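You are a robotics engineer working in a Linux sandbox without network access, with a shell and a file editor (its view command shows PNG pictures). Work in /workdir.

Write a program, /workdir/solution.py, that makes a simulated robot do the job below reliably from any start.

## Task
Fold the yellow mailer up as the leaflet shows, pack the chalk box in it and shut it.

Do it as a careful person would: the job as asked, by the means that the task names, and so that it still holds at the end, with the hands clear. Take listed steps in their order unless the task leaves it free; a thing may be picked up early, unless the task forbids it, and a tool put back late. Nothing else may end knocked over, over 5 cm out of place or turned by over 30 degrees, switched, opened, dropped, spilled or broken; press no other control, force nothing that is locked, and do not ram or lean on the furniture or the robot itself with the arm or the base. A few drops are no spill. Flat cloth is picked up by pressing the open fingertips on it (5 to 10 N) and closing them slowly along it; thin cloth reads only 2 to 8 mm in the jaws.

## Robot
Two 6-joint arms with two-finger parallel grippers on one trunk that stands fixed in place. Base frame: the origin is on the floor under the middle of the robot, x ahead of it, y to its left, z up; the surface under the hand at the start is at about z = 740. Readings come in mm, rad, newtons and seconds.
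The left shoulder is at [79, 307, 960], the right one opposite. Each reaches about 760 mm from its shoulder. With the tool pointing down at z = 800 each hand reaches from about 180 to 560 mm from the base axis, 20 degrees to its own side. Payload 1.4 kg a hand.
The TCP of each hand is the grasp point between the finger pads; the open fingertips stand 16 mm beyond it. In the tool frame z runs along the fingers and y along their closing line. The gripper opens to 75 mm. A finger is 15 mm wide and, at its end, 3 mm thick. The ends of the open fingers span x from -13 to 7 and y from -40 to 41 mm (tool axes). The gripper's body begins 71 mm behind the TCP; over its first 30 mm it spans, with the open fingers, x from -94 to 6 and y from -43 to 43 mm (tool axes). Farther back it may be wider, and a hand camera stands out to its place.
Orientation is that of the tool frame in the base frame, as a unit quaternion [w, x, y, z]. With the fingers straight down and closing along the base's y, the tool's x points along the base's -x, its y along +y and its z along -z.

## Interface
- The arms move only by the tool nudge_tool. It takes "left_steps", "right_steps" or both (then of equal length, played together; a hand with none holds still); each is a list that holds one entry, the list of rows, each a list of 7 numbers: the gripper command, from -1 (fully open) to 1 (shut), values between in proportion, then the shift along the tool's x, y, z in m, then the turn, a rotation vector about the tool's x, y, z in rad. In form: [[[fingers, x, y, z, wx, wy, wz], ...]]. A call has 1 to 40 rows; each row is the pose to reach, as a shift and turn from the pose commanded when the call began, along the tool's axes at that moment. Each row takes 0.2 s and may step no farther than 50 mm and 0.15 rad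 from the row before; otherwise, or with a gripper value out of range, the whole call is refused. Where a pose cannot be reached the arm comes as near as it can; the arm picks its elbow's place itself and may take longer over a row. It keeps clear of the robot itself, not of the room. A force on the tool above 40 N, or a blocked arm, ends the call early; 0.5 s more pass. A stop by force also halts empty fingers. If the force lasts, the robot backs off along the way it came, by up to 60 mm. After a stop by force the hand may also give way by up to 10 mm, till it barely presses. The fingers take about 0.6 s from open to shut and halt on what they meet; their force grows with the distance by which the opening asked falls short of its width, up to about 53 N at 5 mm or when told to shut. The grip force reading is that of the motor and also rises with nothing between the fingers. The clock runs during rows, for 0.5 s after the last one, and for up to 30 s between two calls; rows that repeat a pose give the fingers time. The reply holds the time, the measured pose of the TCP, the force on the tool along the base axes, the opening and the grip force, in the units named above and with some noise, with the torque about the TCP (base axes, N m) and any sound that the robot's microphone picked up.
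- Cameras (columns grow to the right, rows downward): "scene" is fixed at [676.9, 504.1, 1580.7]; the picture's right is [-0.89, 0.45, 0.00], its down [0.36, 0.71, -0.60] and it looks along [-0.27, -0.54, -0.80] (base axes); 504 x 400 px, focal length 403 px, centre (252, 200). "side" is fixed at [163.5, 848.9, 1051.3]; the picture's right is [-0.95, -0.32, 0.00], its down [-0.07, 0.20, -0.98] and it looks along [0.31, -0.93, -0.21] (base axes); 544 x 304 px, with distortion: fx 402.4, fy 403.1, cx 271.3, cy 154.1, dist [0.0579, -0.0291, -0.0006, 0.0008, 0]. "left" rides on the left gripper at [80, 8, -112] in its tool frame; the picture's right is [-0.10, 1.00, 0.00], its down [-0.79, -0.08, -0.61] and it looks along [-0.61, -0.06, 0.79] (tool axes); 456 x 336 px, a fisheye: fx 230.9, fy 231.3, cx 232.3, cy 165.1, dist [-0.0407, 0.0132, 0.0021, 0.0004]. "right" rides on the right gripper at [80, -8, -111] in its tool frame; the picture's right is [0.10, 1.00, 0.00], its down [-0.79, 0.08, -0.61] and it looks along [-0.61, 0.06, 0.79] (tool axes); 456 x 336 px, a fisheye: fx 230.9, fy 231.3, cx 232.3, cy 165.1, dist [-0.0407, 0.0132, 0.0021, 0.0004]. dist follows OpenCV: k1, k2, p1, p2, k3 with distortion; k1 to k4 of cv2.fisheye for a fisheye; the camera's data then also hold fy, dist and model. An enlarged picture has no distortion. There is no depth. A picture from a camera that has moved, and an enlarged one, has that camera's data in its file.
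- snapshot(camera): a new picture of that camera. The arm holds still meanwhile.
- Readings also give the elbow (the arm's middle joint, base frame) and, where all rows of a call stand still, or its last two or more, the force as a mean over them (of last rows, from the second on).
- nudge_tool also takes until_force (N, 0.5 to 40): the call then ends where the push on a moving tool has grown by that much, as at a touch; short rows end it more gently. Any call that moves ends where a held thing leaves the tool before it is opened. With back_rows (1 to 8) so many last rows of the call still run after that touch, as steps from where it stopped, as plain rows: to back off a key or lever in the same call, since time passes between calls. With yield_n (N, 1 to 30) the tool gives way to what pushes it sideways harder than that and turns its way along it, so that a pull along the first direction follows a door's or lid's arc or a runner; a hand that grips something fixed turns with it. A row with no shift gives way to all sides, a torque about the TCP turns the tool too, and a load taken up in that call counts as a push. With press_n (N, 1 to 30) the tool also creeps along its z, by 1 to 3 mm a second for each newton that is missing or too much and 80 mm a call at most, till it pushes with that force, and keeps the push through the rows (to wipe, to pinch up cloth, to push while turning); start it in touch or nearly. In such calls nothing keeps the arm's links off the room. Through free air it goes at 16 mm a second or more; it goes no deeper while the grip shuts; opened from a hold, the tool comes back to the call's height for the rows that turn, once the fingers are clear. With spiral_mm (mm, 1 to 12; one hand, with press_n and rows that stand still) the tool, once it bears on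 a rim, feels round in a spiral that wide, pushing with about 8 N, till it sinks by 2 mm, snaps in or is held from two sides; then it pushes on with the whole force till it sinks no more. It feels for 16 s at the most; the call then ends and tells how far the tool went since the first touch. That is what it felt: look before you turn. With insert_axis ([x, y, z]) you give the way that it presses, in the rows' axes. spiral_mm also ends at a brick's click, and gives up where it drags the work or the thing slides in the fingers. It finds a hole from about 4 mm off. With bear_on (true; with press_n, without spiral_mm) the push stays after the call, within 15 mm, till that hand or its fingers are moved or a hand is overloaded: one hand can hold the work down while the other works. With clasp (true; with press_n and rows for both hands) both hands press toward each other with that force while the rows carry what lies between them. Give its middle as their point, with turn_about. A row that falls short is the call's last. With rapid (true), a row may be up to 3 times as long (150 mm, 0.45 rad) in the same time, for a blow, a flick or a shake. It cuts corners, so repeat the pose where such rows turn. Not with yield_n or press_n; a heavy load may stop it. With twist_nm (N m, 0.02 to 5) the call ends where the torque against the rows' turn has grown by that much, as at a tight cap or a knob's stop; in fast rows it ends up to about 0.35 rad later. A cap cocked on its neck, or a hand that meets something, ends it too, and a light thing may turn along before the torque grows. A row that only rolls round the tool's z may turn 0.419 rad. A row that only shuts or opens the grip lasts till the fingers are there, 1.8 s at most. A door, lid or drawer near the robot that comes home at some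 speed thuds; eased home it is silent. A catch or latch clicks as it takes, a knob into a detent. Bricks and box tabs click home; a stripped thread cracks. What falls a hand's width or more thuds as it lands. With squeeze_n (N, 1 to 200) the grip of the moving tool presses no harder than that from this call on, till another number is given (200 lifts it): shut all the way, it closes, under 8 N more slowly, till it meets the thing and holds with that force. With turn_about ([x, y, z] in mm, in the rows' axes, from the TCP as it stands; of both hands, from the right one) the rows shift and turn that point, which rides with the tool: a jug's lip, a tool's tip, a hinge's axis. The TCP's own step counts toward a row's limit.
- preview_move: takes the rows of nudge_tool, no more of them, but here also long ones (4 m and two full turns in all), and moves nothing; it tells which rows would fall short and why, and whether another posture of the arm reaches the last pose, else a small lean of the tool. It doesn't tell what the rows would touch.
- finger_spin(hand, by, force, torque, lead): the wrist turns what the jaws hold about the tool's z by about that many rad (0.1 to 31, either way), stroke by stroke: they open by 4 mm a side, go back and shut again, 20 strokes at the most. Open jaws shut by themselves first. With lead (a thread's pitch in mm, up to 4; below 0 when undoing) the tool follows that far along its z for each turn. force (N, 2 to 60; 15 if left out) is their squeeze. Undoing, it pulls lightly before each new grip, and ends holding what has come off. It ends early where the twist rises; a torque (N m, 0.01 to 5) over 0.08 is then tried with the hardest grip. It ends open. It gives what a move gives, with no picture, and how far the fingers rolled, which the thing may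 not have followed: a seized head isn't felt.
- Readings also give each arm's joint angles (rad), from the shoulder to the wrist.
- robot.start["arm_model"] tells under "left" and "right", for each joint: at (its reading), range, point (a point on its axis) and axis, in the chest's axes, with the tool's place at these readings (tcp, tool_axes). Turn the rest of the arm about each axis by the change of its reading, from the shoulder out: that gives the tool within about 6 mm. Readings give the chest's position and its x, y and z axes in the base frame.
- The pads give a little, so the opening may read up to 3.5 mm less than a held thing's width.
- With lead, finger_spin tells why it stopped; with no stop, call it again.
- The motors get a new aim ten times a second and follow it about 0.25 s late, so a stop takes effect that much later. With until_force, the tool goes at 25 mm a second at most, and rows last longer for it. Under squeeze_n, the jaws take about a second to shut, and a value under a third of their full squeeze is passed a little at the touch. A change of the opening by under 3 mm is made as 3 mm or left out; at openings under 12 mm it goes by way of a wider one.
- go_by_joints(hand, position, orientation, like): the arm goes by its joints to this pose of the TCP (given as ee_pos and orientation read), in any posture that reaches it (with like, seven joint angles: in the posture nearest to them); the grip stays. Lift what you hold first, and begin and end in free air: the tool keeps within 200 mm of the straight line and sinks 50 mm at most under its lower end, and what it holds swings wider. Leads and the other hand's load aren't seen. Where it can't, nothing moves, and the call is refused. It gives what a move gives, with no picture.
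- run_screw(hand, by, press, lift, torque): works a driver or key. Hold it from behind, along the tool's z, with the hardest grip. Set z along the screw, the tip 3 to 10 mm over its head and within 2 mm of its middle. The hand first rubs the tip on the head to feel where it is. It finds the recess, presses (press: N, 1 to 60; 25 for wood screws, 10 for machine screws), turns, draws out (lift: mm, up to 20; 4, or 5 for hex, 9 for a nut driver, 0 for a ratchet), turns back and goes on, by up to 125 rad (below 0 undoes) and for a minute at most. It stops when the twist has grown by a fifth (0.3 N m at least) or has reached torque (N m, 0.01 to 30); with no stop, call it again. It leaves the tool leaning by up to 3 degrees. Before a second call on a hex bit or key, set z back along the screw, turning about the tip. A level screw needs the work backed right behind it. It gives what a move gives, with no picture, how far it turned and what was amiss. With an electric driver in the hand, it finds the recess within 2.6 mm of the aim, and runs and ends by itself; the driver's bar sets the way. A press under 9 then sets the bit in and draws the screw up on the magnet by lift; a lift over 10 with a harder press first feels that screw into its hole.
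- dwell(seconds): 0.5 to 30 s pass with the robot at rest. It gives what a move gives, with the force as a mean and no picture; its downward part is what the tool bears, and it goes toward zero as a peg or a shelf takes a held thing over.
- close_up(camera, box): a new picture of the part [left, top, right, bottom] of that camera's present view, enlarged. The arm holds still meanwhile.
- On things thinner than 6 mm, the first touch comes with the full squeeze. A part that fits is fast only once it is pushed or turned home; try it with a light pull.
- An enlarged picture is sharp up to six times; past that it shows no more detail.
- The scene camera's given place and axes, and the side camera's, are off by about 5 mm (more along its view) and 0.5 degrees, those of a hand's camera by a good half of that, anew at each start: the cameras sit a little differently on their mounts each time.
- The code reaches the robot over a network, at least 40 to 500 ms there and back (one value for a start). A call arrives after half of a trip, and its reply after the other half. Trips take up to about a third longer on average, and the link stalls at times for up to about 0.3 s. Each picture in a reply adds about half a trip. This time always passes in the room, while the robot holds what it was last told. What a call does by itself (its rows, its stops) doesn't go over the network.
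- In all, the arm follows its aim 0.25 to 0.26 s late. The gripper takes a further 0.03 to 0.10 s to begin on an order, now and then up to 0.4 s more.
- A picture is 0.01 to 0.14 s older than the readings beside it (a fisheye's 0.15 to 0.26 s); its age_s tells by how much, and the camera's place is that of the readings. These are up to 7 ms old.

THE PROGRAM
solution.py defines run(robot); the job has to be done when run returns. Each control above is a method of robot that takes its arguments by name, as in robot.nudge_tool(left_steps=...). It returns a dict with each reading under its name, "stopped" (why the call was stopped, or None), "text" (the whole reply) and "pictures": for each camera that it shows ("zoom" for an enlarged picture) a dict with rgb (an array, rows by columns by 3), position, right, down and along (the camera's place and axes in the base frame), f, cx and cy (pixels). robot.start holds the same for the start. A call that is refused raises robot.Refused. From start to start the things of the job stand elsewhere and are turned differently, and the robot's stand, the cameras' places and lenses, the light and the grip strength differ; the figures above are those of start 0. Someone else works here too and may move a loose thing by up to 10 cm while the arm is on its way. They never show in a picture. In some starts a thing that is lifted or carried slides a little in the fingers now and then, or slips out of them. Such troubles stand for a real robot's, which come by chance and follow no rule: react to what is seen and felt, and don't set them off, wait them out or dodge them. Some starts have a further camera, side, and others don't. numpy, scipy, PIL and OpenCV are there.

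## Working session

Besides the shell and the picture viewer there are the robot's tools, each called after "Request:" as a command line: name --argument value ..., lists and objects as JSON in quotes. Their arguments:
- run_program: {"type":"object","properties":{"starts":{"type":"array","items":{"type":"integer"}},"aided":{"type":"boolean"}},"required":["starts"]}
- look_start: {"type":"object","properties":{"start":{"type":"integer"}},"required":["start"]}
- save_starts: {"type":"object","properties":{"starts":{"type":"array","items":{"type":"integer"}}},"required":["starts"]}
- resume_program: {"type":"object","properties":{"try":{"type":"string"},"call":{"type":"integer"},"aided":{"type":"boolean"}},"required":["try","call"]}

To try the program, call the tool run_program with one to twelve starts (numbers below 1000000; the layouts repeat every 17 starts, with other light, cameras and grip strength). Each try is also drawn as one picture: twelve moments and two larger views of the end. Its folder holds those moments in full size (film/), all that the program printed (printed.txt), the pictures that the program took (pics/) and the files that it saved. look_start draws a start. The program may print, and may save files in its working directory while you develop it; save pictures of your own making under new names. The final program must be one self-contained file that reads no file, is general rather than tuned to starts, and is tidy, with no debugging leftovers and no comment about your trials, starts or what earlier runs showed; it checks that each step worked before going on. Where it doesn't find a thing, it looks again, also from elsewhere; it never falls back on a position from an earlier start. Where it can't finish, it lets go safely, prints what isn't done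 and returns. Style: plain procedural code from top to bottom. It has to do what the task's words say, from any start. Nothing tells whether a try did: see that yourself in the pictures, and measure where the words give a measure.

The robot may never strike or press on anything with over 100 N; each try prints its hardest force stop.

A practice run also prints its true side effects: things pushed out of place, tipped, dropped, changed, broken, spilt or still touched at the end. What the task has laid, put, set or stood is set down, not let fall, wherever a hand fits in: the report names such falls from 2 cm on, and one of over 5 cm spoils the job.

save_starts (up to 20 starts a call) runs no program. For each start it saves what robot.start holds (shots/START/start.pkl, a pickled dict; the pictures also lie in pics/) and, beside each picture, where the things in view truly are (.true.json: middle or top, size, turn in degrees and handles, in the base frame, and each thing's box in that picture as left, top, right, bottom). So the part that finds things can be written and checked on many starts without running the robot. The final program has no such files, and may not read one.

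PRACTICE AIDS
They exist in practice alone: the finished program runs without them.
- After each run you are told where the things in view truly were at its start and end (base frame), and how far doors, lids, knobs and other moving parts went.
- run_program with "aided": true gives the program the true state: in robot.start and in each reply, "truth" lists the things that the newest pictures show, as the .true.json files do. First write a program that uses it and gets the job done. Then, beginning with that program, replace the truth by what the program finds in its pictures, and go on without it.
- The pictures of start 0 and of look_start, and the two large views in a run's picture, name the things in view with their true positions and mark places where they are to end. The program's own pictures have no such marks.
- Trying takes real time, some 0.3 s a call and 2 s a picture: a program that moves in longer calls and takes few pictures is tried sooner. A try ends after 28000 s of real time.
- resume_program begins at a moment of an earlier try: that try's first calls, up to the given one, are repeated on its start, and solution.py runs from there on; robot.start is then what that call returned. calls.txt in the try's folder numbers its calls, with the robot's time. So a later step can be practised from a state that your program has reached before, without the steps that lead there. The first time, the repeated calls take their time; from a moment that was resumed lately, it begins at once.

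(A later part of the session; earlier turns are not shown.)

```bash
cd /workdir && cut -c1-170 runs/060_start1/log.txt | grep -v -E "nip (shut|roll)" | tail -75
```

```text
399 look9 q0.96 M[308 45] 2 err[-0.2 -0.5] -0.2 
STOP stopped in row 6 (right hand): the held thing left the tool; the commanded pose is now the measured one
454 look10 q0.96 M[308 53] 3 err[-0.5 -0. ] -0.1 | ri=22
== raise_front_edge call 178 t 454 real 810
   mailer now [331.   42.3] 40
475 look11 q0.94 M[337 50] 41 err[-0.2 1.1] -0.2 
   mailer now [361.4  29. ] 81
494 look12 q0.95 M[367 37] 82 err[0.3 0.4] 0.1 
513 look13 q0.95 M[366 42] 88 err[0.3 0.7] 0.2 
557 look14 q0.95 M[367 46] 88 err[0.4 0.4] -0.1 | front=17
== raise_flap_edge call 225 t 557 real 988
   mailer now [360.2  30.3] 87
601 look15 q0.95 M[366 34] 88 err[0.4 0.6] 0.0 | flap=18
== fold_front_wall call 245 t 601 real 1060
617 hold | L[9 42 0] F[-1 0 25]
620 look16 q0.93 M[366 34] 88 err[1.1 0.7] 0.1 
661 front held | L[8 41 0] F[0 -1 25] | R[-21 -37 18] F[-1 2 7] | front=155 lfe=-50 rfe=-50
677 look17 q0.85 M[366 34] 88 err[0.3 0.9] 0.0 lfe:52/-29 rfe:10/-29 | front=93 lfe=-29 rfe=-29
== raise_back_wall call 285 t 677 real 1203
694 hold | R[-6 -19 5] F[-1 3 25]
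696 look18 q0.93 M[366 33] 88 err[-0.9 -0. ] -0.2 
712 lifted | L[39 25 181] F[1 -1 0] | R[-5 -18 5] F[-1 3 26] | back=85 flap=25 lid=10
716 rest | L[188 26 61] F[1 0 -1] | R[-5 -18 4] F[-2 1 25] | back=41 flap=21 lid=1
730 back 122 | L[40 27 31] F[3 0 0] | R[-5 -19 5] F[-1 1 26] | back=118 lid=-4
745 look19 q0.88 M[366 34] 88 err[0.9 0.8] -0.0 rw:5/0 back:47/55 lid:13/0 | back=55 flap=19 lid=-0
== fold_back_wall call 325 t 745 real 1335
762 hold | R[-63 2 4] F[-3 2 20]
765 look20 q0.75 M[367 34] 88 err[0.9 -0.1] -0.3 
   mailer now [359.4  18. ] 86
806 back held | L[24 10 18] F[2 1 5] | R[-63 2 4] F[-3 2 20] | back=141 lbe=-4 rbe=-4
822 look21 q0.89 M[364 28] 88 err[0.9 1.2] -0.2 flap:22/19 | back=82 lbe=-1 rbe=-1
822 SETBACK the back wall is not upright | L[78 68 255] F[0 0 1] | R[-88 62 251] F[0 -1 -1]
831 look22 q0.82 M[364 28] 88 err[1. 1.3] -0.3 lt:-5/0 li:30/21 rt:5/0 ri:16/22 lfe:-11/-29 lw:4/0 rfe:25/-29 lid:-4/0 flap:27/19
862 hold | R[-63 2 4] F[-4 4 20]
865 look23 q0.88 M[364 28] 88 err[1. 0.7] -0.2 
902 back held | L[23 8 18] F[1 0 6] | R[-63 2 4] F[-4 2 20] | back=144 lbe=-7 rbe=-7
917 look24 q0.91 M[363 21] 88 err[1. 1.2] -0.1 flap:22/19 | back=84 lbe=-1 rbe=-1
== fold_ears left call 402 t 917 real 1635
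   chalk now [532.0, -218.0, 752.0] 126.0 0
   mailer now [398.8  -9.2] -1
945 look25 q0.95 M[406 1] 0 err[-1. 1.2] -0.1 | front=90
960 hold | R[-18 -55 3] F[-1 -2 24]
963 look26 q0.92 M[407 -1] 0 err[-0.7 -0.6] -0.1 
980 left back ear held | L[34 60 7] F[-2 0 2] | back=81 lbe=148
996 look27 q0.90 M[407 0] -0 err[-0.9 -0.6] -0.2 | lbe=88
1016 left front ear held | L[-35 61 8] F[-5 1 1] | front=89 lfe=156
1033 look28 q0.92 M[407 0] -0 err[-0.9 -0.4] -0.2 | lfe=93
1041 look29 q0.94 M[407 0] -0 err[-0.9 -0.2] -0.2 
== fold_ears right call 462 t 1041 real 1859
1056 hold | L[-19 52 -2] F[0 -1 24]
1059 look30 q0.90 M[407 2] -0 err[-1. 1.5] -0.1 
1076 right back ear held | R[35 -60 6] F[0 -1 3] | rbe=151
1092 look31 q0.90 M[407 2] 0 err[-0.7 1.6] -0.2 | back=79 rbe=90
1112 right front ear held | R[-35 -60 8] F[-3 -1 2] | rfe=155
1128 look32 q0.89 M[407 2] 0 err[-1.1 1.4] 0.1 | rfe=92
1136 look33 q0.94 M[407 2] 0 err[-0.9 1.2] 0.3 
== fold_side_wall left call 510 t 1136 real 2024
   mailer now [427.9 -33. ] 6
   mailer now [426. -48.] 7
   mailer now [433.9 -71.2] 8
1169 ridge | L[-24 94 17] F[-1 3 28] op38.0 | lt=2
1176 rolled | L[-18 72 42] F[-3 4 0] op40.0
1183 pinched | L[-19 93 21] F[1 -1 0] | back=87
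STOP stopped in row 15 (left hand): the force on the tool passed its limit at 40 N (the readings are from after the
KEY left hand out of reach, approached as far as the arm can 4: the arm would meet the robot's body; short by 9.0 mm and 0.035 rad)
1189 SETBACK the arm was stopped: stopped in row 15 (left hand): the force on the tool passed its limit at 40 N (the readings are from after the stop); the commanded pose
1197 look34 q0.50 M[513 -44] 7 err[58.1 5.7] -0.2 lt:20/1 li:18/22 rt:7/0 lbe:98/88 ro:19/1 lfe:108/92 back:140/87 lw:10/1 rfe:98/92 lid:-5/0 front:145/89 flap:49/20
1238 SETBACK the front wall is not in the fingers | L[-55 40 29] F[0 1 1] | R[-190 -250 223] F[1 0 0]
1246 look35 q0.51 M[513 -49] 7 err[58.1 0.5] 0.1 lt:8/1 rbe:153/90 li:19/22 rt:4/0 ri:36/23 lfe:108/92 rw:-8/1 back:131/87 lw:-6/1 rfe:23/92 front:128/89 flap:6/20
1288 SETBACK the front wall is not in the fingers | L[-56 40 28] F[-2 2 0] | R[-187 -251 224] F[2 0 0]
1295 look36 q0.50 M[513 -49] 7 err[58. 0.9] 0.0 lt:20/1 rbe:153/90 li:7/22 rt:12/0 ri:26/23 lbe:91/88 lfe:110/92 rw:-11/1 back:132/87 lw:-6/1 rfe:27/92 lid:-4/0 front:129
1337 SETBACK the front wall is not in the fingers | L[-55 40 28] F[0 -1 0] | R[-189 -251 224] F[1 1 0]
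1345 look37 q0.49 M[513 -48] 7 err[57.8 1.2] 0.1 lt:6/1 rbe:150/90 rt:15/0 lbe:91/88 lfe:101/92 rw:-7/1 back:134/87 lw:-6/1 rfe:104/92 lid:-8/0 front:145/89 flap:34/20
   mailer now [460.7 -64.5] 6
END t 1378 real 2437
```

```bash
cd /workdir && ls runs/060_start3 runs/060_start3/film | head -80; ls runs/060_start3/pics | tail -50 | tr '\n' ' '; sed -n 250,300p runs/060_start3/calls.txt | cut -c1-120
```

```text
runs/060_start3:
calls.txt
cp0000_get_bearings.pkl
cp0025_set_chalk_aside.pkl
cp0036_prepare_blank.pkl
cp0066_raise_side_edge_left.pkl
cp0088_raise_side_edge_right.pkl
cp0108_raise_front_edge.pkl
cp0154_raise_flap_edge.pkl
cp0173_fold_front_wall.pkl
cp0213_raise_back_wall.pkl
cp0253_fold_back_wall.pkl
film
film.png
log.txt
look002.pkl
look004.pkl
look005.pkl
look006.pkl
look007.pkl
look008.pkl
look009.pkl
look010.pkl
look011.pkl
look012.pkl
look013.pkl
look014.pkl
look015.pkl
look016.pkl
look017.pkl
look018.pkl
look019.pkl
look020.pkl
look021.pkl
look022.pkl
look023.pkl
look024.pkl
look025.pkl
look026.pkl
pics
printed.txt
solution.py
survey001.pkl
survey003.pkl

runs/060_start3/film:
00_0s.png
01_41s.png
02_88s.png
03_135s.png
04_229s.png
05_295s.png
06_409s.png
07_478s.png
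08_588s.png
09_804s.png
10_913s.png
11_974s.png
360_scene.json 360_scene.png 371_left.json 371_left.png 372_right.json 372_right.png 373_zoom.json 373_zoom.png 376_left.json 376_left.png 377_right.json 377_right.png 378_zoom.json 378_zoom.png 387_left.json 387_left.png 388_zoom.json 388_zoom.png 405_scene.json 405_scene.png 416_left.json 416_left.png 417_right.json 417_right.png 418_zoom.json 418_zoom.png 421_left.json 421_left.png 422_right.json 422_right.png 423_zoom.json 423_zoom.png 432_left.json 432_left.png 433_zoom.json 433_zoom.png 450_scene.json 450_scene.png 461_left.json 461_left.png 462_right.json 462_right.png 463_zoom.json 463_zoom.png 466_left.json 466_left.png 467_right.json 467_right.png 468_zoom.json 468_zoom.png 250 533.4 s nudge_tool
251 533.6 s snapshot
252 533.9 s snapshot
253 534.1 s close_up
254 540.4 s nudge_tool
255 542.9 s nudge_tool
256 544.3 s nudge_tool
257 545.4 s nudge_tool
258 547.0 s nudge_tool
259 549.3 s nudge_tool
260 552.0 s nudge_tool
261 552.1 s snapshot
262 552.3 s close_up
263 555.7 s nudge_tool
264 556.9 s nudge_tool
265 557.8 s nudge_tool
266 559.0 s nudge_tool
267 560.1 s nudge_tool
268 561.2 s nudge_tool
269 562.3 s nudge_tool
270 563.4 s nudge_tool
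271 564.4 s nudge_tool
272 565.5 s nudge_tool
273 566.4 s nudge_tool
274 567.5 s nudge_tool
275 568.5 s nudge_tool
276 569.6 s nudge_tool
277 588.2 s dwell
278 588.4 s snapshot
279 589.5 s nudge_tool
280 590.8 s nudge_tool
281 591.8 s nudge_tool
282 592.9 s nudge_tool
283 593.9 s nudge_tool
284 595.0 s nudge_tool
285 595.9 s nudge_tool
286 597.4 s nudge_tool
287 599.2 s nudge_tool
288 602.5 s nudge_tool
289 602.7 s snapshot
290 602.9 s snapshot
291 603.1 s close_up
292 611.6 s nudge_tool
293 613.7 s nudge_tool
294 613.9 s snapshot
295 614.1 s snapshot
296 614.4 s close_up
297 645.1 s nudge_tool
298 647.5 s nudge_tool
299 648.9 s nudge_tool
300 649.9 s nudge_tool
```

View /workdir/runs/060_start3/film.png

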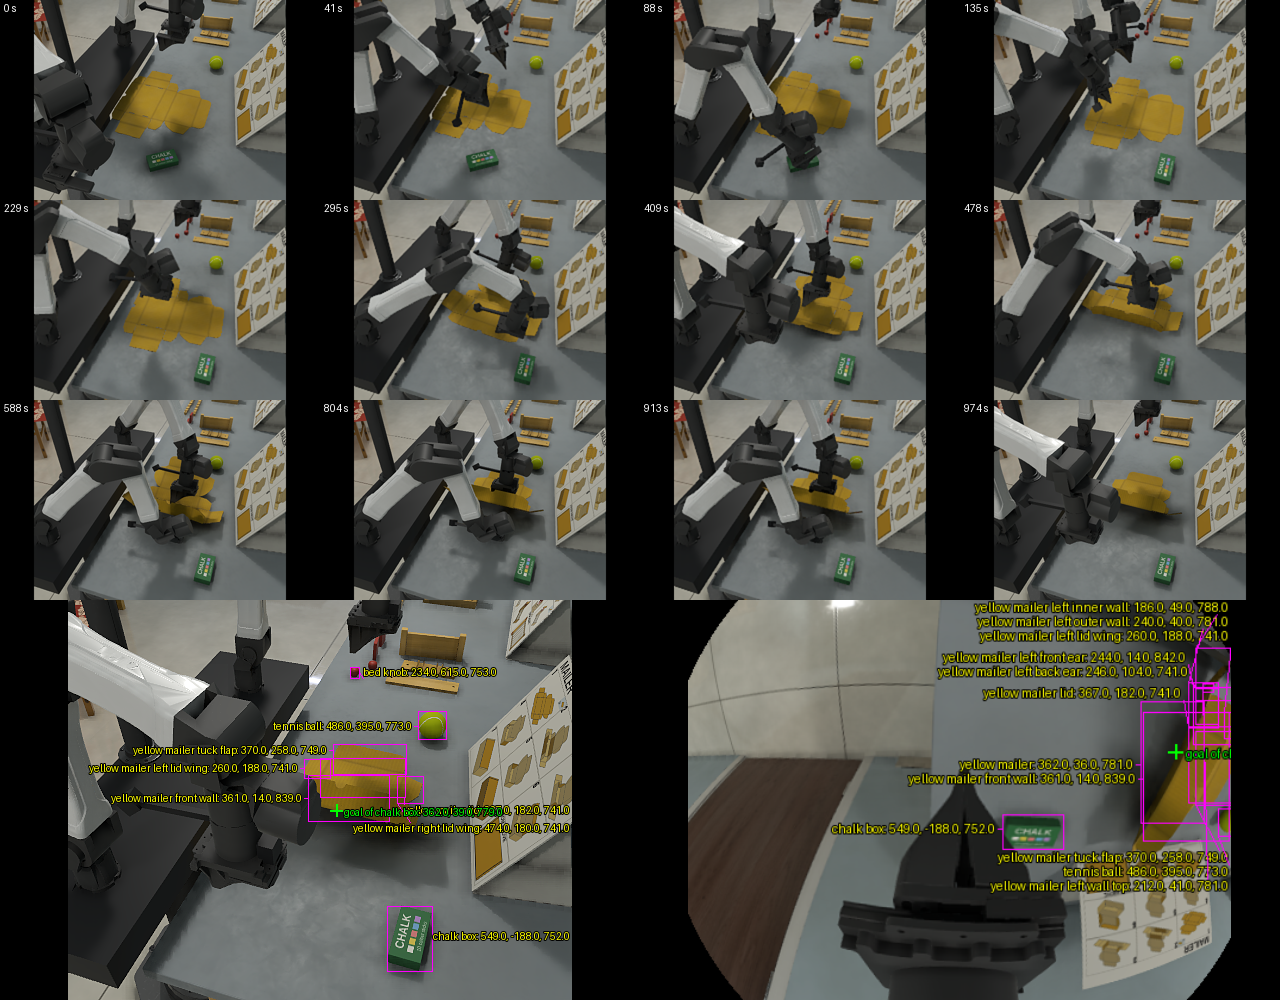

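```bash
cd /workdir && wc -l src/st*.py && grep -n "^def " src/st*.py && cat src/st2.py | cut -c1-260
```

```text
   51 src/st1.py
   43 src/st2.py
   29 src/st3.py
   25 src/st4.py
   94 src/st5.py
  242 total
src/st1.py:1:def azim(M): return np.degrees(np.arctan2(M[1,0],M[0,0]))
src/st1.py:2:def flat(x,y,az): return pose([x,y,TABLE],Rz(az))
src/st1.py:3:def on_card(p,margin=11):
src/st1.py:6:def slide_blank(goal):
src/st1.py:20:def bring_blank(goal):
src/st1.py:24:def nip(h,E,reach,name,roll=33,yaw=-90,down=26,squeeze=9,stiff=1):
src/st1.py:44:def lift_edge(h,F,reach,name,**kw):
src/st1.py:49:def spring(angle,rest): return .007*(angle-max(rest,.55*(angle-11)))
src/st1.py:50:def side_nip(h,side):
src/st2.py:1:def bear(h,T,force,at=None,off=np.eye(4)):
src/st2.py:5:def polar(r,a): return np.array([r*cosd(a),0,r*sind(a)])
src/st2.py:6:def outside(h,E,p,lean): return tool(E,p,-90*SIDE[h],lean,0)
src/st2.py:7:def wall_frame(h,v): return S['M']@pose([56*SIDE[h],v,0],Rz(90-90*SIDE[h]))
src/st2.py:8:def press_down(h,E,x,lean,force,z=CARD+.7):
src/st2.py:12:def lift_off(h):
src/st2.py:14:def swing_wall(h,E,a0,a1,rest,fix=None,tag=None):
src/st2.py:18:def front_wall(goal=156):
src/st2.py:25:def back_wall(goal=156):
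src/st2.py:41:def nip_ends():
src/st3.py:1:def carry_box(h,goal):
src/st3.py:7:def hold_box(h,u=-15,v=50,force=22):
src/st3.py:11:def let_box_go(h):
src/st3.py:13:def ear_pose(h,end,a,s=38,z=11):
src/st3.py:19:def fold_ear(h,end,goal=155,seconds=8):
src/st3.py:26:def ears(h):
src/st4.py:1:def side_wall(h,raised=False):
src/st5.py:1:def say(t,*hs): snap('scene');rep(t,*(hs or HANDS))
src/st5.py:2:def chalk():
src/st5.py:4:def pack_chalk(h='right'):
src/st5.py:11:def frames(**ang): return panel_frames(S['M'],{'back':S['ang']['back wall'],'lid':S['ang']['lid'],**ang})
src/st5.py:12:def mirrored(h,F,T): flip=np.diag([1,SIDE[h],1,1.]);return F@flip@T@flip
src/st5.py:13:def wing_grip(h,a,back=0,lean=68):
src/st5.py:16:def crease_wings(goal=116):
src/st5.py:24:def over_wing(h,w,n,op,lean=76):
src/st5.py:27:def flatten_wings():
src/st5.py:36:def flap_grip(h,a,back=0):
src/st5.py:39:def over_flap(h,s,n,op):
src/st5.py:42:def crease_flap(h,goal=98):
src/st5.py:49:def flatten_flap(h):
src/st5.py:57:def lower_lid(h='right',goal=70):
src/st5.py:63:def trace2(stages,fix=None,limit=12,tag=None):
src/st5.py:74:def tuck_flap(h='right'):
src/st5.py:88:def shut_lid(h):
def bear(h,T,force,at=None,off=np.eye(4)):
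    at=tf(T,TIP) if at is None else at;force=np.asarray(force,float)
    move(**{h:[off@loaded(h,T,force*2/np.linalg.norm(force),at)]},step=6,hold=1)
    move(**{h:[off@loaded(h,T,force*k,at) for k in (.15,.3,1)]},step=12)
def polar(r,a): return np.array([r*cosd(a),0,r*sind(a)])
def outside(h,E,p,lean): return tool(E,p,-90*SIDE[h],lean,0)
def wall_frame(h,v): return S['M']@pose([56*SIDE[h],v,0],Rz(90-90*SIDE[h]))
def press_down(h,E,x,lean,force,z=CARD+.7):
    at=lambda z:outside(h,E,[x,0,z],lean)
    move(**{h:[aloft(h,at(100),120),at(70),at(9)]},grip={h:0},squeeze_n=200);o=settle(h,at(9),tol=1.5,n=1)
    bear(h,at(z),[0,0,-force],off=o);rep('hold',h)
def lift_off(h):
    T=hand(h);back=pose([0,0,5])@T@pose([0,0,-75]);move(**{h:[pose([0,0,5])@T,back,aloft(h,back,130)]},hold=0)
def swing_wall(h,E,a0,a1,rest,fix=None,tag=None):
    A=steps(a0,a1,13);normal=lambda a:polar(1,a+90)
    path=[outside(h,E,polar(41,a)-3*normal(a),np.interp(a,[25,45,120,150],[57,62,38,22])) for a in A]
    return trace(h,path,[E[:3,:3]@normal(a)*max(0,spring(a,rest))/.045 for a in A],fix=fix,tag=tag,E=E)
def front_wall(goal=156):
    press_down('left',wall_frame('left',40),-48,30,23);look()
    E=wall_frame('right',-35);a=S['ang']['front wall'];G=lambda x,z:outside('right',E,[x,0,z],55)
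    move(right=[aloft('right',G(80,0),120),G(75,50),G(62,6)],grip=dict(right=0),squeeze_n=200)
    fix=trace('right',[G(62,6),G(50,6),G(39,7)],tag='under',E=E)
    fix=swing_wall('right',E,a-4,goal,a,fix,'front');wait(15);rep('held',*HANDS)
    swing_wall('right',E,goal,70,88);lift_off('right');lift_off('left');park('left');look();rep('front wall')
def back_wall(goal=156):
    press_down('right',wall_frame('right',-25),-50,22,23);look()
    E=wall_frame('left',20);edge=161.6+45.9*cosd(S['ang']['tuck flap']);G=lambda p,lean:outside('left',E,p,lean)
    move(left=[aloft('left',G([edge+20,0,0],55),120),G([edge+20,0,50],55),G([edge+12,0,5],55)],grip=dict(left=0),squeeze_n=200)
    move(left=G([edge-10,0,4],55),step=10,hold=0)
    flap=S['ang']['tuck flap'];spot=lambda b:G(polar(52,b)+polar(109.7,1.6*b)+polar(30,1.75*b+flap)-polar(3,1.75*b+flap+90),np.interp(b,[0,20],[56,62]))
    move(left=[spot(b) for b in steps(0,30,5)],step=25,hold=0);snap('scene');rep('lift',*HANDS,M=E)
    move(left=[spot(b) for b in steps(30,64,5)],step=25);wait(3);snap('scene');rep('lifted',*HANDS,M=E)
    move(left=[spot(b) for b in steps(64,22,7)]+[G([130,0,60],64)],step=30,hold=0);snap('scene');rep('rest',*HANDS,M=E)
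    move(left=[G([75,0,24],64),G([42,0,16],63)],step=15);snap('scene');rep('in',*HANDS,M=E)
    fix=trace('left',[G([38,0,16],63)],tag='in',E=E)
    fix=swing_wall('left',E,28,122,30,fix,'back');fix=swing_wall('left',E,122,52,62)
    T=hand('right');move(right=[pose([0,0,5])@T,pose(S['M'][:3,:3]@[-14,0,70])@T],hold=0)
    move(right=pose(S['M'][:3,:3]@[-70,0,25])@hand('right'),hold=0);look();press_down('right',wall_frame('right',0),7,52,15,1.5);look();E=wall_frame('left',10)
    fix=swing_wall('left',E,52,goal,62,fix,'back');wait(15);rep('held',*HANDS)
    swing_wall('left',E,goal,70,88);lift_off('left');lift_off('right');look();rep('back wall')
def nip_ends():
    park('right');lift_edge('left',pose([-56,40,0]),51.2,'front wall')
    lift_edge('left',pose([217.6,0,0],Rz(180)),45.9,'tuck flap',yaw=90,roll=30)
```

```bash
cd /workdir && cat src/st3.py src/st4.py | cut -c1-330; ls src/ ; grep -n -E "side_wall|hold_box|let_box" src/e4[0-9]*.py src/e5*.py src/r*.py 2>/dev/null | cut -c1-220 | tail -12; cat runs/047_start0/printed.txt 2>/dev/null | cut -c1-170 | tail -40
```

```text
def carry_box(h,goal):
    F=pose([-56,40*SIDE[h],0]);G=lambda M,z:tool(M@F,[0,0,z],-90*SIDE[h])
    M=S["M"];travel(h,G(M,75),235,grip={h:34},squeeze_n=200);move(**{h:G(M,26)},step=15)
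    move(grip={h:0},hold=2);rep('pinch',h);need(S['r'][h+'_opening']>.6,'carry')
    move(**{h:[G(mix(M,goal,t),26) for t in steps(0,1,.1)]},step=15);settle(h,G(goal,26),n=1);S['M']=goal
    move(grip={h:34},hold=2);move(**{h:G(goal,130)},hold=0)
def hold_box(h,u=-15,v=50,force=22):
    M=S['M'];G=lambda z:aim(h,M,[u,v,z],0,15,25)
    move(**{h:[pose([-25,0,0])@G(130),G(60),G(10)]},grip={h:0},squeeze_n=200);o=settle(h,G(10),tol=2,n=1)
    bear(h,G(CARD+2),[0,0,-force],off=o);rep('hold',h)
def let_box_go(h):
    T=hand(h);move(**{h:[pose([0,0,4])@T,pose([-12,0,50])@T,pose([-30,0,130])@T]},hold=0)
def ear_pose(h,end,a,s=38,z=11):
    w=-1 if end=='front' else 1
    if end=='front': lean=np.interp(a,[0,90,155],[72,76,84]),20,np.interp(a,[0,90,155],[24,6,-5]);lead=np.interp(a,[0,90,155],[4,6,4.5])
    else: lean=np.interp(a,[0,90,155],[55,68,72]),np.interp(a,[0,90,155],[30,27,22]),np.interp(a,[0,50,90,155],[6,12,22,36]);lead=np.interp(a,[0,90,155],[6,6,4])
    p=[w*(56-s*sind(a)+lead*cosd(a)),93.3+s*cosd(a)+lead*sind(a),z]
    return aim(h,S['M'],p,*lean),S['M'][:3,:3]@[-w*cosd(a),-SIDE[h]*sind(a),0]
def fold_ear(h,end,goal=155,seconds=8):
    name=f'{h} {end} ear';a0=S['ang'].get(name,0);T=ear_pose(h,end,a0-18)[0];away=S['M'][:3,:3]@[0,SIDE[h],0]
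    move(**{h:[aloft(h,pose(away*60)@T,110),pose(away*35+[0,0,20])@T,T]},grip={h:0},squeeze_n=200)
    fix=trace(h,[ear_pose(h,end,a)[0] for a in steps(a0-18,goal,22)],limit=14);look();rep('ear',h,OTHER[h])
    wait(seconds)
    move(**{h:[ear_pose(h,end,a)[0] for a in steps(goal,62,10)]},hold=0);T=ear_pose(h,end,62)[0]
    move(**{h:[pose(away*25+[0,0,10])@T,aloft(h,pose(away*70)@T,110)]},hold=0);look();rep(name)
def ears(h):
    hold_box(OTHER[h]);look()
    for end in ('back','front'): fold_ear(h,end)
    let_box_go(OTHER[h])
def side_wall(h,raised=False):
    M=S['M'];inward=M[:3,:3]@[0,-SIDE[h],0];down=np.array([0,0,-1.])
    edge=152.6+48.6*cosd(S['ang'][h+' inner wall']+S['ang'].get(h+' wall top',0))
    G=lambda v,z,out,near=0,op=0:aim(h,M,[-18,v,z],0,out,near,finger(op/2))
    P=lambda r,b:(95.6+r*cosd(b),r*sind(b))
    def say(t): snap('scene');rep(t,*HANDS)
    T=G(97.5,14.5,68,15,40);ridge=tf(M,[-18,92*SIDE[h],55])
    def press(N): r=move(**{h:loaded(h,T,(inward*.25+down)*N,ridge)},step=8);say(f'press {N}');return r.get('heard','')
    if not raised:
        start=G(edge+12,5,55)
        move(**{h:[aloft(h,start,120),G(edge+25,50,55),start]},grip={h:0},squeeze_n=200);o=settle(h,start,tol=1.5,n=1)
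        move(**{h:o@G(edge-10,4,55)},step=10,hold=0)
        move(**{h:[G(*P(r,b),l) for r,b,l in ((86,10,57),(84,27,60),(80,46,64),(44,46,66))]},step=15)
        B=steps(46,85,13)
        trace(h,[G(*P(42,b),np.interp(b,[46,85],[66,70]),np.interp(b,[46,85],[0,15])) for b in B],[inward*np.interp(b,[46,85],[.5,2]) for b in B])
        move(**{h:[G(98,42,70,15,op) for op in (14,28,40)]+[G(97.5,z,68,15,40) for z in (34,22)]},grip={h:[14,28,40]},step=8,hold=0);say('over')
        press(6);press(14)
    press(22);press(30);wait(6);say('held')
    move(**{h:[loaded(h,T,inward*3,ridge),loaded(h,G(97.5,40,66,15,40),inward*2,ridge)]},step=10,hold=0);say('up')
    L=steps(66,0,11);move(**{h:[loaded(h,G(97.5,40,l,np.interp(l,[30,66],[25,15]),40),inward*1,ridge) for l in L]},step=10,hold=0);say('roll')
    move(**{h:G(97,22,0,25,40)},step=8,hold=0);say('down')
    ops=[32,24,16,8];r=move(**{h:[G(97,22,0,25,op) for op in ops]},grip={h:ops},step=2,hold=1);say('close')
    r=move(grip={h:0},hold=2);say('pinch')
    move(grip={h:0},squeeze_n=14,hold=2);U=hand(h);move(**{h:loaded(h,U,down*24,tf(U,TIP))},step=10);say('drag')
    move(**{h:hand(h)},step=10,hold=0);move(grip={h:30},squeeze_n=200,hold=2);move(**{h:pose([-30,0,100])@hand(h)},hold=0);look();rep(h+' side')
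arm0.py
arm1.py
base0.py
coll.py
e1.py
e2.py
e3.py
model0.py
old_pinch.py
st1.py
st2.py
st3.py
st4.py
st5.py
```

```bash
cd /workdir && ls runs/047*; for d in runs/047*; do tail -25 $d/solution.py | cut -c1-260; cut -c1-200 $d/log.txt 2>/dev/null | tail -50; done
```

```text
calls.txt
film
film.png
hist.pkl
log.txt
pics
printed.txt
solution.py
    T=G(97.5,14.5,68,15,40);ridge=tf(M,[-18,92*SIDE[h],55])
    def press(N): r=move(**{h:loaded(h,T,(inward*.25+down)*N,ridge)},step=8);say(f'press {N}');return r.get('heard','')
    if not raised:
        start=G(edge+12,5,55)
        move(**{h:[aloft(h,start,120),G(edge+25,50,55),start]},grip={h:0},squeeze_n=200);o=settle(h,start,tol=1.5,n=1)
        move(**{h:o@G(edge-10,4,55)},step=10,hold=0)
        move(**{h:[G(*P(r,b),l) for r,b,l in ((86,10,57),(84,27,60),(80,46,64),(44,46,66))]},step=15)
        B=steps(46,85,13)
        trace(h,[G(*P(42,b),np.interp(b,[46,85],[66,70]),np.interp(b,[46,85],[0,15])) for b in B],[inward*np.interp(b,[46,85],[.5,2]) for b in B])
        move(**{h:[G(98,42,70,15,op) for op in (14,28,40)]+[G(97.5,z,68,15,40) for z in (34,22)]},grip={h:[14,28,40]},step=8,hold=0);say('over')
        press(6);press(14)
    press(22);press(30);wait(6);say('held')
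    move(**{h:[loaded(h,T,inward*3,ridge),loaded(h,G(97.5,40,66,15,40),inward*2,ridge)]},step=10,hold=0);say('up')
    L=steps(66,0,11);move(**{h:[loaded(h,G(97.5,40,l,np.interp(l,[30,66],[25,15]),40),inward*1,ridge) for l in L]},step=10,hold=0);say('roll')
    move(**{h:G(97,22,0,25,40)},step=8,hold=0);say('down')
    ops=[32,24,16,8];r=move(**{h:[G(97,22,0,25,op) for op in ops]},grip={h:ops},step=2,hold=1);say('close')
    r=move(grip={h:0},hold=2);say('pinch')
    move(grip={h:0},squeeze_n=14,hold=2);U=hand(h);move(**{h:loaded(h,U,down*24,tf(U,TIP))},step=10);say('drag')
    move(**{h:hand(h)},step=10,hold=0);move(grip={h:30},squeeze_n=200,hold=2);move(**{h:pose([-30,0,100])@hand(h)},hold=0);look();rep(h+' side')
def run(robot):
    begin(robot,CAL0);look()
    try: job()
    except StopIteration: pass
def job():
    side_wall('right',True);let_box_go('left');move(left=pose([-35,0,0])@aim('left',S['M'],[0,190,120],0,15,25),hold=0);hold_box('right');look();side_wall('left')
resumed /workdir/runs/046_start0/hist.pkl
488.9 press 22 | L[-17.9  52.8   4.6] p-25 F[-2  1 24] my-0.1 op0.0 g37 | R[-20.3 -86.6  31.3] p-35 F[ 1 -3 22] my-0.2 op42.1 g11 | rbe=90 rfe=90 riw=72 row=88 rwt=60
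490.9 press 30 | L[-16.7  52.5   4.9] p-25 F[ 0  0 23] my-0.2 op0.0 g37 | R[-23.7 -85.5  27.6] p-34 F[ 1 -3 28] my-0.2 op42.7 g14 | rbe=91 riw=65 rwt=65
497.8 held | L[-17.1  52.3   5. ] p-25 F[-1  0 24] my-0.2 op0.0 g37 | R[-23.8 -85.6  27.2] p-34 F[ 1 -3 27] my-0.2 op42.4 g14 | bw=82 rbe=90 riw=62 rwt=74
502.1 up | L[-17.8  52.9   4.6] p-25 F[-1  2 23] my-0.1 op0.0 g37 | R[-20.2 -87.8  55.8] p-33 F[ 0  0 -3] my0.0 op40.0 g0 | riw=55 rwt=42
505.4 roll | L[-16.4  52.1   5.6] p-25 F[ 0 -1 24] my-0.2 op0.0 g37 | R[-21.8 -77.   39.6] p-25 F[-5 -6  1] my-0.0 op40.0 g0 | riw=66 row=90 rwt=49
506.9 down | L[-17.8  52.6   4.7] p-25 F[-2  0 24] my-0.2 op0.0 g37 | R[-16.7 -76.2  24.7] p-26 F[ 1 -1  2] my0.1 op40.0 g1 | fw=82 riw=77 row=88 rwt=58
510.3 close | L[-16.6  52.4   5.2] p-25 F[ 0  1 24] my-0.2 op0.0 g37 | R[-16.3 -91.7  20.3] p-26 F[ 1  1 -1] my-0.0 op8.4 g0 | riw=106 row=90 rwt=71
511.9 pinch | L[-17.3  52.2   5. ] p-25 F[-1  0 24] my-0.1 op0.0 g37 | R[-15.9 -92.   20.8] p-26 F[2 1 0] my-0.0 op5.7 g46 | bw=83 fw=83 riw=108
517.4 drag | L[-17.   52.5   5. ] p-25 F[-1  1 24] my-0.3 op0.0 g37 | R[-18.  -89.9  11.7] p-26 F[ 2  1 19] my-0.1 op6.5 g15 | riw=95 rwt=86
523.7 right side | 
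535.5 hold | R[-20.3 -49.4   1.4] p-25 F[ 1  1 25] my-0.0 op0.0 g39 | rwt=85
549.2 over | L[-16.2  89.4  49.8] p-37 F[0 1 4] my-0.0 op39.7 g1 | R[-21.7 -50.9   0.1] p-25 F[ 0 -1 23] my-0.0 op0.0 g39 | lbe=90 liw=45 low=90 lwt=10
551.0 press 6 | L[-15.8  88.9  35.9] p-36 F[0 2 7] my-0.0 op40.2 g4 | R[-20.9 -50.5   0.6] p-25 F[ 1  0 23] my0.0 op0.0 g40 | lbe=93 lfe=94 liw=97 lwt=14
553.1 press 14 | L[-17.   87.6  37. ] p-36 F[-2  2 16] my-0.1 op41.0 g7 | R[-21.2 -50.1   0.7] p-25 F[ 0  0 24] my0.0 op0.0 g39 | lbe=101 lfe=101
555.2 press 22 | L[-17.5  87.6  32.5] p-35 F[-1  3 21] my-0.1 op42.1 g14 | R[-20.9 -50.    0.7] p-25 F[ 1  1 24] my0.0 op0.0 g39 | lbe=89 lfe=89 liw=53 low=88 lwt=83
557.3 press 30 | L[-21.6  86.9  28.8] p-34 F[-2  4 30] my-0.3 op42.9 g17 | R[-20.4 -49.8   1.1] p-25 F[ 1  1 24] my-0.0 op0.0 g38 | bw=85 fw=85 liw=47 lwt=93
564.1 held | L[-21.9  86.6  28.4] p-34 F[-2  4 30] my-0.2 op42.9 g18 | R[-20.7 -50.4   0.7] p-25 F[ 1 -1 24] my-0.0 op0.0 g39 | lwt=97
568.9 up | L[-18.   88.2  57.7] p-33 F[1 1 0] my-0.0 op41.0 g0 | R[-20.9 -50.4   0.7] p-25 F[ 1 -1 24] my-0.0 op0.0 g39 | lfe=91 liw=55 low=90 lwt=46
572.3 roll | L[-20.8  77.2  40.3] p-24 F[-5  5  2] my-0.0 op41.0 g0 | R[-21.3 -50.    0.9] p-25 F[ 0  1 24] my0.0 op0.0 g39 | liw=57 lwt=60
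574.3 down | L[-18.3  79.   23.8] p-25 F[-3  5  2] my-0.0 op38.1 g0 | R[-20.7 -49.9   1. ] p-25 F[ 1  0 25] my-0.0 op0.0 g38 | lfe=89 liw=67 low=86 lwt=70 rwt=84
STOP stopped in row 9 (left hand): the held thing left the tool; the commanded pose is now the measured o
578.9 close | L[-18.3  93.1  21.1] p-25 F[ 1 -1  0] my0.0 op8.9 g0 | R[-21.7 -51.1  -2.1] p-25 F[-1  1 23] my-0.1 op0.0 g39 | liw=105 low=90 lwt=73
580.5 pinch | L[-18.5  93.7  21. ] p-25 F[-1  1  1] my-0.1 op5.7 g53 | R[-20.3 -50.6  -1.2] p-25 F[ 1  1 24] my-0.1 op0.0 g39 | liw=107
KEY heard click, click
585.8 drag | L[-19.3  94.3  19.7] p-25 F[ 1  0 22] my-0.3 op6.2 g16 | R[-20.8 -50.4  -1.4] p-25 F[ 1  2 22] my-0.1 op0.0 g39 | fw=86 liw=92 lwt=89
591.7 left side | bw=86
```

```bash
cd /workdir && cut -c1-170 runs/060_start5/log.txt | tail -32; echo; cut -c1-170 runs/060_start15/log.txt | tail -30
```

```text
141 look3 q0.92 M[419 46] 4 err[-0.7 0.3] 0.0 
188 survey 16 misfits [3 5 4 4 2 1 1 3 2 5 2 2 3 1 2 2]
188 gauge [-6. 3.2] 0.2
== raise_side_edge left call 83 t 188 real 453
240 nip shut | L[-16 1 0] F[0 2 22] op65.0
242 nip roll | L[-13 -3 14] F[-7 -2 22] op60.8 | li=20 lt=12
244 nip roll | L[-7 -2 22] F[-6 0 21] op54.3 | li=51 lt=1
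   mailer now [429.4  27.8] 4
STOP stopped in row 6 (left hand): the held thing left the tool; the commanded pose is now the measured one
   mailer now [431.    7.4] 5
260 look5 q0.97 M[425 12] 5 err[-0.4 1.3] 0.1 | li=20 lt=-1
== raise_side_edge right call 106 t 260 real 545
   mailer now [426.   38.6] 4
276 look6 q0.92 M[419 42] 4 err[-0.6 0.2] 0.2 
297 nip shut | R[-17 0 -1] F[1 -2 22] op65.7
299 nip roll | R[-13 5 14] F[-7 4 21] op62.3 | ri=20 rt=12
299 SETBACK the right hand cannot reach its place | L[-98 294 224] F[1 -1 0] | R[10 -166 14] F[-4 -7 21] op62.3
KEY right hand out of reach, approached as far as the arm can oint 4 at its end (1 is at the shoulder); short by 8.0 mm and 0.0 rad)
308 look7 q0.95 M[419 43] 4 err[-0.3 0.1] -0.1 rt:6/0 ri:-3/4 | ri=4 rt=0
340 nip shut | R[-18 0 -1] F[0 -1 22] op65.7
343 nip roll | R[-14 3 14] F[-5 2 21] op59.7 | ri=27 rt=7
343 SETBACK the right hand cannot reach its place | L[-99 294 223] F[2 0 0] | R[12 -167 14] F[-2 -5 21] op59.7
352 look8 q0.96 M[419 47] 4 err[-0.6 0.2] -0.0 rt:9/0 ri:-2/9 | ri=9 rt=-0
390 nip shut | R[-17 0 -1] F[0 0 21] op65.7
392 nip roll | R[-13 4 14] F[-8 4 21] op60.8 | ri=32 rt=7
392 SETBACK the right hand cannot reach its place | L[-100 290 223] F[2 0 1] | R[11 -166 14] F[-4 -8 21] op60.8
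KEY right hand out of reach, approached as far as the arm can int 4 at its end (1 is at the shoulder); short by 13.0 mm and 0.0 rad)
401 look9 q0.95 M[419 53] 3 err[-0.3 -0.1] 0.0 | ri=11 rt=0
435 nip shut | R[-16 -1 -1] F[1 -2 21] op64.6
438 nip roll | R[-14 2 13] F[-6 1 22] op58.5 | ri=37 rt=6
438 SETBACK the right hand cannot reach its place | L[-101 283 225] F[0 0 0] | R[13 -166 13] F[-1 -6 22] op58.5
END t 446 real 851

== get_bearings call 0 t 0 real 0
0 blank score 2.26
47 survey 14 misfits [1 2 1 4 3 2 2 2 3 2 4 3 2 2]
71 scene True [8.1 -1.2 -0.7]
71 gauge [11.4 -1. ] -0.0
== set_chalk_aside call 25 t 71 real 162
88 SETBACK the chalk box is not found | L[114 245 224] F[-1 0 0] | R[130 -113 121] F[-8 -2 0]
92 look2 q0.91 M[306 61] 26 err[-0.7 0.4] -0.2 
125 SETBACK the chalk box is not found | L[112 244 223] F[-1 0 -1] | R[132 -115 122] F[-1 0 0]
130 look3 q0.90 M[306 61] 26 err[-0.5 0.5] -0.2 
162 SETBACK the chalk box is not found | L[112 242 225] F[-1 0 -1] | R[132 -113 121] F[2 0 1]
167 look4 q0.90 M[306 61] 26 err[-0.5 0.1] -0.1 lfe:13/0
200 SETBACK the chalk box is not found | L[114 243 225] F[-1 0 0] | R[132 -114 122] F[2 0 1]
205 look5 q0.91 M[306 61] 26 err[-0.5 0.5] -0.1 
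END t 220 real 453
```

View /workdir/runs/060_start15/film.png

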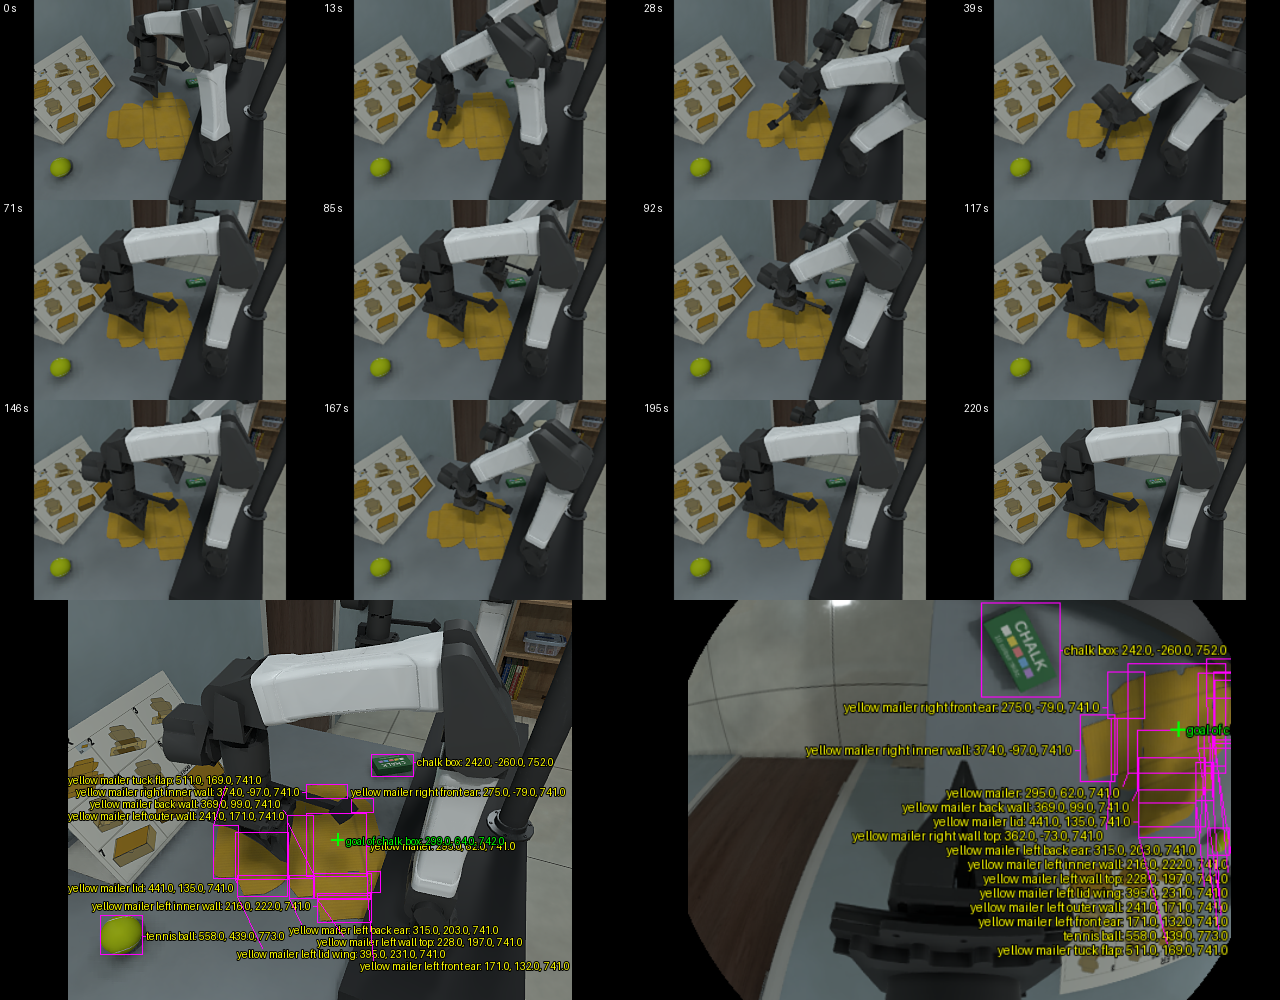

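```bash
cd /workdir && cat dry2.py | cut -c1-220; cat d4.py | cut -c1-220; ls runs/060_start15/pics | grep png | tr '\n' ' ' | cut -c1-900
```

```text
exec(open('lib2.py').read())
import sys
tf=place
src=open('src/coll.py').read();exec(src[:src.index('def arm_pts')])
st=pickle.load(open('shots/0/start.pkl','rb'))
GP={}
def cloud(h,T,op):
    k=(h,int(op/8))
    if k not in GP: GP[k]=gripper_pts(h,op,5)[::2]
    q,sp=ik(h,T);_,ax,pt=chain(h,q);W=place(T,[-44,0,-166.4]);o=unit(pt[4]-W)
    return np.vstack([place(T,GP[k]),_cyl(W+o*20,W+o*80,31,14),_cyl(pt[3]-ax[3]*35,pt[3]+ax[3]*35,32,14),_cyl(pt[3],W+o*50,25,14),_cyl(pt[2],pt[3],34,20)]),sp
def plat(A,X): return np.hypot(np.maximum(A[:,0]-X,0),np.maximum(np.abs(A[:,2]-842)-24,0))[np.abs(A[:,1])<440].min(initial=99)
NAMES=[n for n,p in PANELS.items() for _ in range(len(p.rim)+len(p.face))];BALLS=np.array([(539,382,773),(494,399,773),(473,413,773),(455,500,773),(481,458,773)]);WORST={};LOAD=[False];STAGE=['']
class Mock:
    Refused=KeyError
    def __init__(s): s.T={h:HOME[h].copy() for h in HANDS};s.op={h:75. for h in HANDS};s.t=0;s.n=0;s.A={};s.start={**st,**s.read0()}
    def read0(s):
        S.arm_model=st['arm_model'];S.rest_chain={h:chain(h,S.arm_model[h]['at']) for h in HANDS};return s.read()
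    def read(s):
        r=dict(clock=round(s.t,1),stopped=None)
        for h in HANDS:
            q=Rotation.from_matrix(s.T[h][:3,:3]).as_quat()
            r.update({h+'_ee_pos':s.T[h][:3,3],h+'_orientation':q[[3,0,1,2]],h+'_joint angles':ik(h,s.T[h])[0],h+'_ft_force':np.zeros(3),h+'_torque':np.zeros(3),h+'_opening':max(FLOOR[0],s.op[h]),h+'_grip_force':0})
        return r
    def nudge_tool(s,**kw):
        T0={h:s.T[h].copy() for h in HANDS};R={h:kw[h+'_steps'][0] for h in HANDS if h+'_steps' in kw};n=len(list(R.values())[0]);w={}
        def low(k,v): w[k]=min(w.get(k,1e9),v)
        f=sys._getframe(2);names=[]
        while f.f_code.co_name in('trace','settle','move','play','travel','park','withdraw','take_views','look','go_through','hold_down'): names.append(f.f_code.co_name);f=f.f_back
        card=cKDTree(card_points()) if 'travel' in names else None
        for h in R:
            P=[np.zeros(7)]+[np.array(x) for x in R[h]]
            for a,b in zip(P,P[1:]): assert np.linalg.norm(a[1:4]-b[1:4])<=.05 and np.linalg.norm(rotvec(rotv(a[4:]).T@rotv(b[4:])))<=.15
        for i in range(n):
            for h in R: x=R[h][i];s.T[h]=T0[h]@pose(np.array(x[1:4])*1000,rotv(x[4:]));s.op[h]=(1-x[0])*37.5
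            if i%2 and i<n-1: continue
            for h in R:
                A,sp=cloud(h,s.T[h],s.op[h]);s.A[h]=A;low(h[0]+':spare',sp*100)
                low(h[0]+':body',plat(A,155) if LOAD[0] else plat(A,180))
                if not LOAD[0]:
                    low(h[0]+':far',np.maximum(S.far-A[:,0]+(A[:,2]-TABLE)*.3,-90-A[:,1]).min());dd=np.linalg.norm(A[:,None]-BALLS,axis=2)-33;low(h[0]+':ball',dd.min());s.info=getattr(s,'info',{})
                    if dd.min()==w[h[0]+':ball']: k,b=np.unravel_index(dd.argmin(),dd.shape);s.info[h[0]+':ball']=f"{BALLS[b][:2]} at{A[k].round()} tool{place(inv(s.T[h]),A[k]).round()}"
                    if PARKED[0]: low(h[0]+':chalk',np.linalg.norm(np.maximum(np.abs(A-[550,-180,752])-[26,50,12],0),axis=1).min())
                    if card is not None:
                        d,j=card.query(A);k=d.argmin();low(h[0]+':card',d[k]);s.info=getattr(s,'info',{})
                        if d[k]==w[h[0]+':card']: s.info[h[0]+':card']=f"{names[-1]} {i+1}/{n} {NAMES[j[k]]} tool{place(inv(s.T[h]),A[k]).round().astype(int).tolist()}"
            if len(s.A)==2:
                d,j=cKDTree(s.A['left']).query(s.A['right'],distance_upper_bound=80);k=d.argmin();low('arms',d[k]);s.info=getattr(s,'info',{})
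                if d[k]<=w['arms'] or 'arms' not in s.info: s.info['arms']='' if d[k]>80 else f"{i+1}/{n} L{place(inv(s.T['left']),s.A['left'][j[k]]).round().astype(int).tolist()} R{place(inv(s.T['right']),s.A['right'][k
        s.t+=n*.2+.7;s.n+=1
        for k,v in w.items(): WORST[k]=min(WORST.get(k,(1e9,'')),(v,f'{f.f_code.co_name}:{f.f_lineno}'+(' '+s.info[k] if 'card' in k or 'ball' in k or k=='arms' else 'T' if card is not None else '')))
        return s.read()
    def dwell(s,seconds): s.t+=seconds;return s.read()
FLOOR=[1.5];PARKED=[False];UNLOADED={}
_loaded,_hand=loaded,hand
def loaded(h,T,*a,**k):
    L=_loaded(h,T,*a,**k) if LOAD[0] else T
    UNLOADED[h]=(L,T);return L
def hand(h):
    T=_hand(h)
    return UNLOADED[h][1] if h in UNLOADED and gap(T,UNLOADED[h][0])[0]<.5 else T
def hand_view(h): return None
def scene_view(*a): return None
def look(*changed,hands=HANDS): take_views(hands)
def chalk_in(v): return S.chalk
def chalk_is_packed(): return gap(S.chalk,S.mailer)[0]<20
def worst():
    o=' '.join(f'{k}={v:.0f}@{w}' for k,(v,w) in WORST.items() if v<(45 if k=='arms' else 10 if 'spare' in k else 18));WORST.clear();return o
def fresh(M,load=False,**ang):
    global USUAL_ERRORS
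    USUAL_ERRORS=np.zeros(24);LOAD[0]=load;S.errors=dict.fromkeys(HANDS,USUAL_ERRORS);m=Mock();begin_job(m);S.mailer=M;S.angles.update(ang);return m
def do(f,*a,floor=1.5):
    FLOOR[0]=floor;t=S.robot.t;n=S.robot.n
    try: f(*a);e=''
    except Setback as x: e='SETBACK '+str(x)
    print(f'{f.__name__} {a if a and isinstance(a[0],str) else ""} {S.robot.t-t:.0f}s {S.robot.n-n}c',worst(),e)
exec(open('dry2.py').read())
for load in (False,True):
    print('LOAD',load);fresh(on_table(310,45,4),load);S.first_spot=S.mailer;S.chalk=CHALK_REST;PARKED[0]=True
    for h in HANDS: do(raise_side_edge,h,floor=62)
    do(raise_front_edge,floor=62);do(raise_flap_edge,floor=62);do(fold_front_wall);do(raise_back_wall);do(fold_back_wall)
    for h in HANDS: do(fold_ears,h)
    for h in HANDS: do(fold_side_wall,h)
    do(press_tabs_home,'left');PARKED[0]=False
    do(pack_chalk,floor=52)
    for f in (crease_wings,flatten_wings,lower_lid,tuck_flap): do(f)
    print(S.robot.t)
000_left.png 000_right.png 000_scene.png 000_side.png 001_left.png 002_right.png 005_left.png 006_right.png 008_left.png 010_right.png 013_left.png 014_right.png 017_left.png 018_right.png 021_left.png 022_right.png 025_left.png 026_right.png 029_left.png 030_right.png 033_zoom.png 035_right.png 037_right.png 040_right.png 042_right.png 045_right.png 047_right.png 051_left.png 052_right.png 053_zoom.png 057_right.png 059_right.png 062_right.png 064_right.png 066_right.png 069_right.png 072_left.png 073_right.png 074_zoom.png 078_right.png 080_right.png 082_right.png 085_right.png 087_right.png 089_right.png 093_left.png 094_right.png 095_zoom.png 099_right.png 101_right.png 103_right.png 106_right.png 108_right.png 110_right.png 113_left.png 114_right.png 115_zoom.png 
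```

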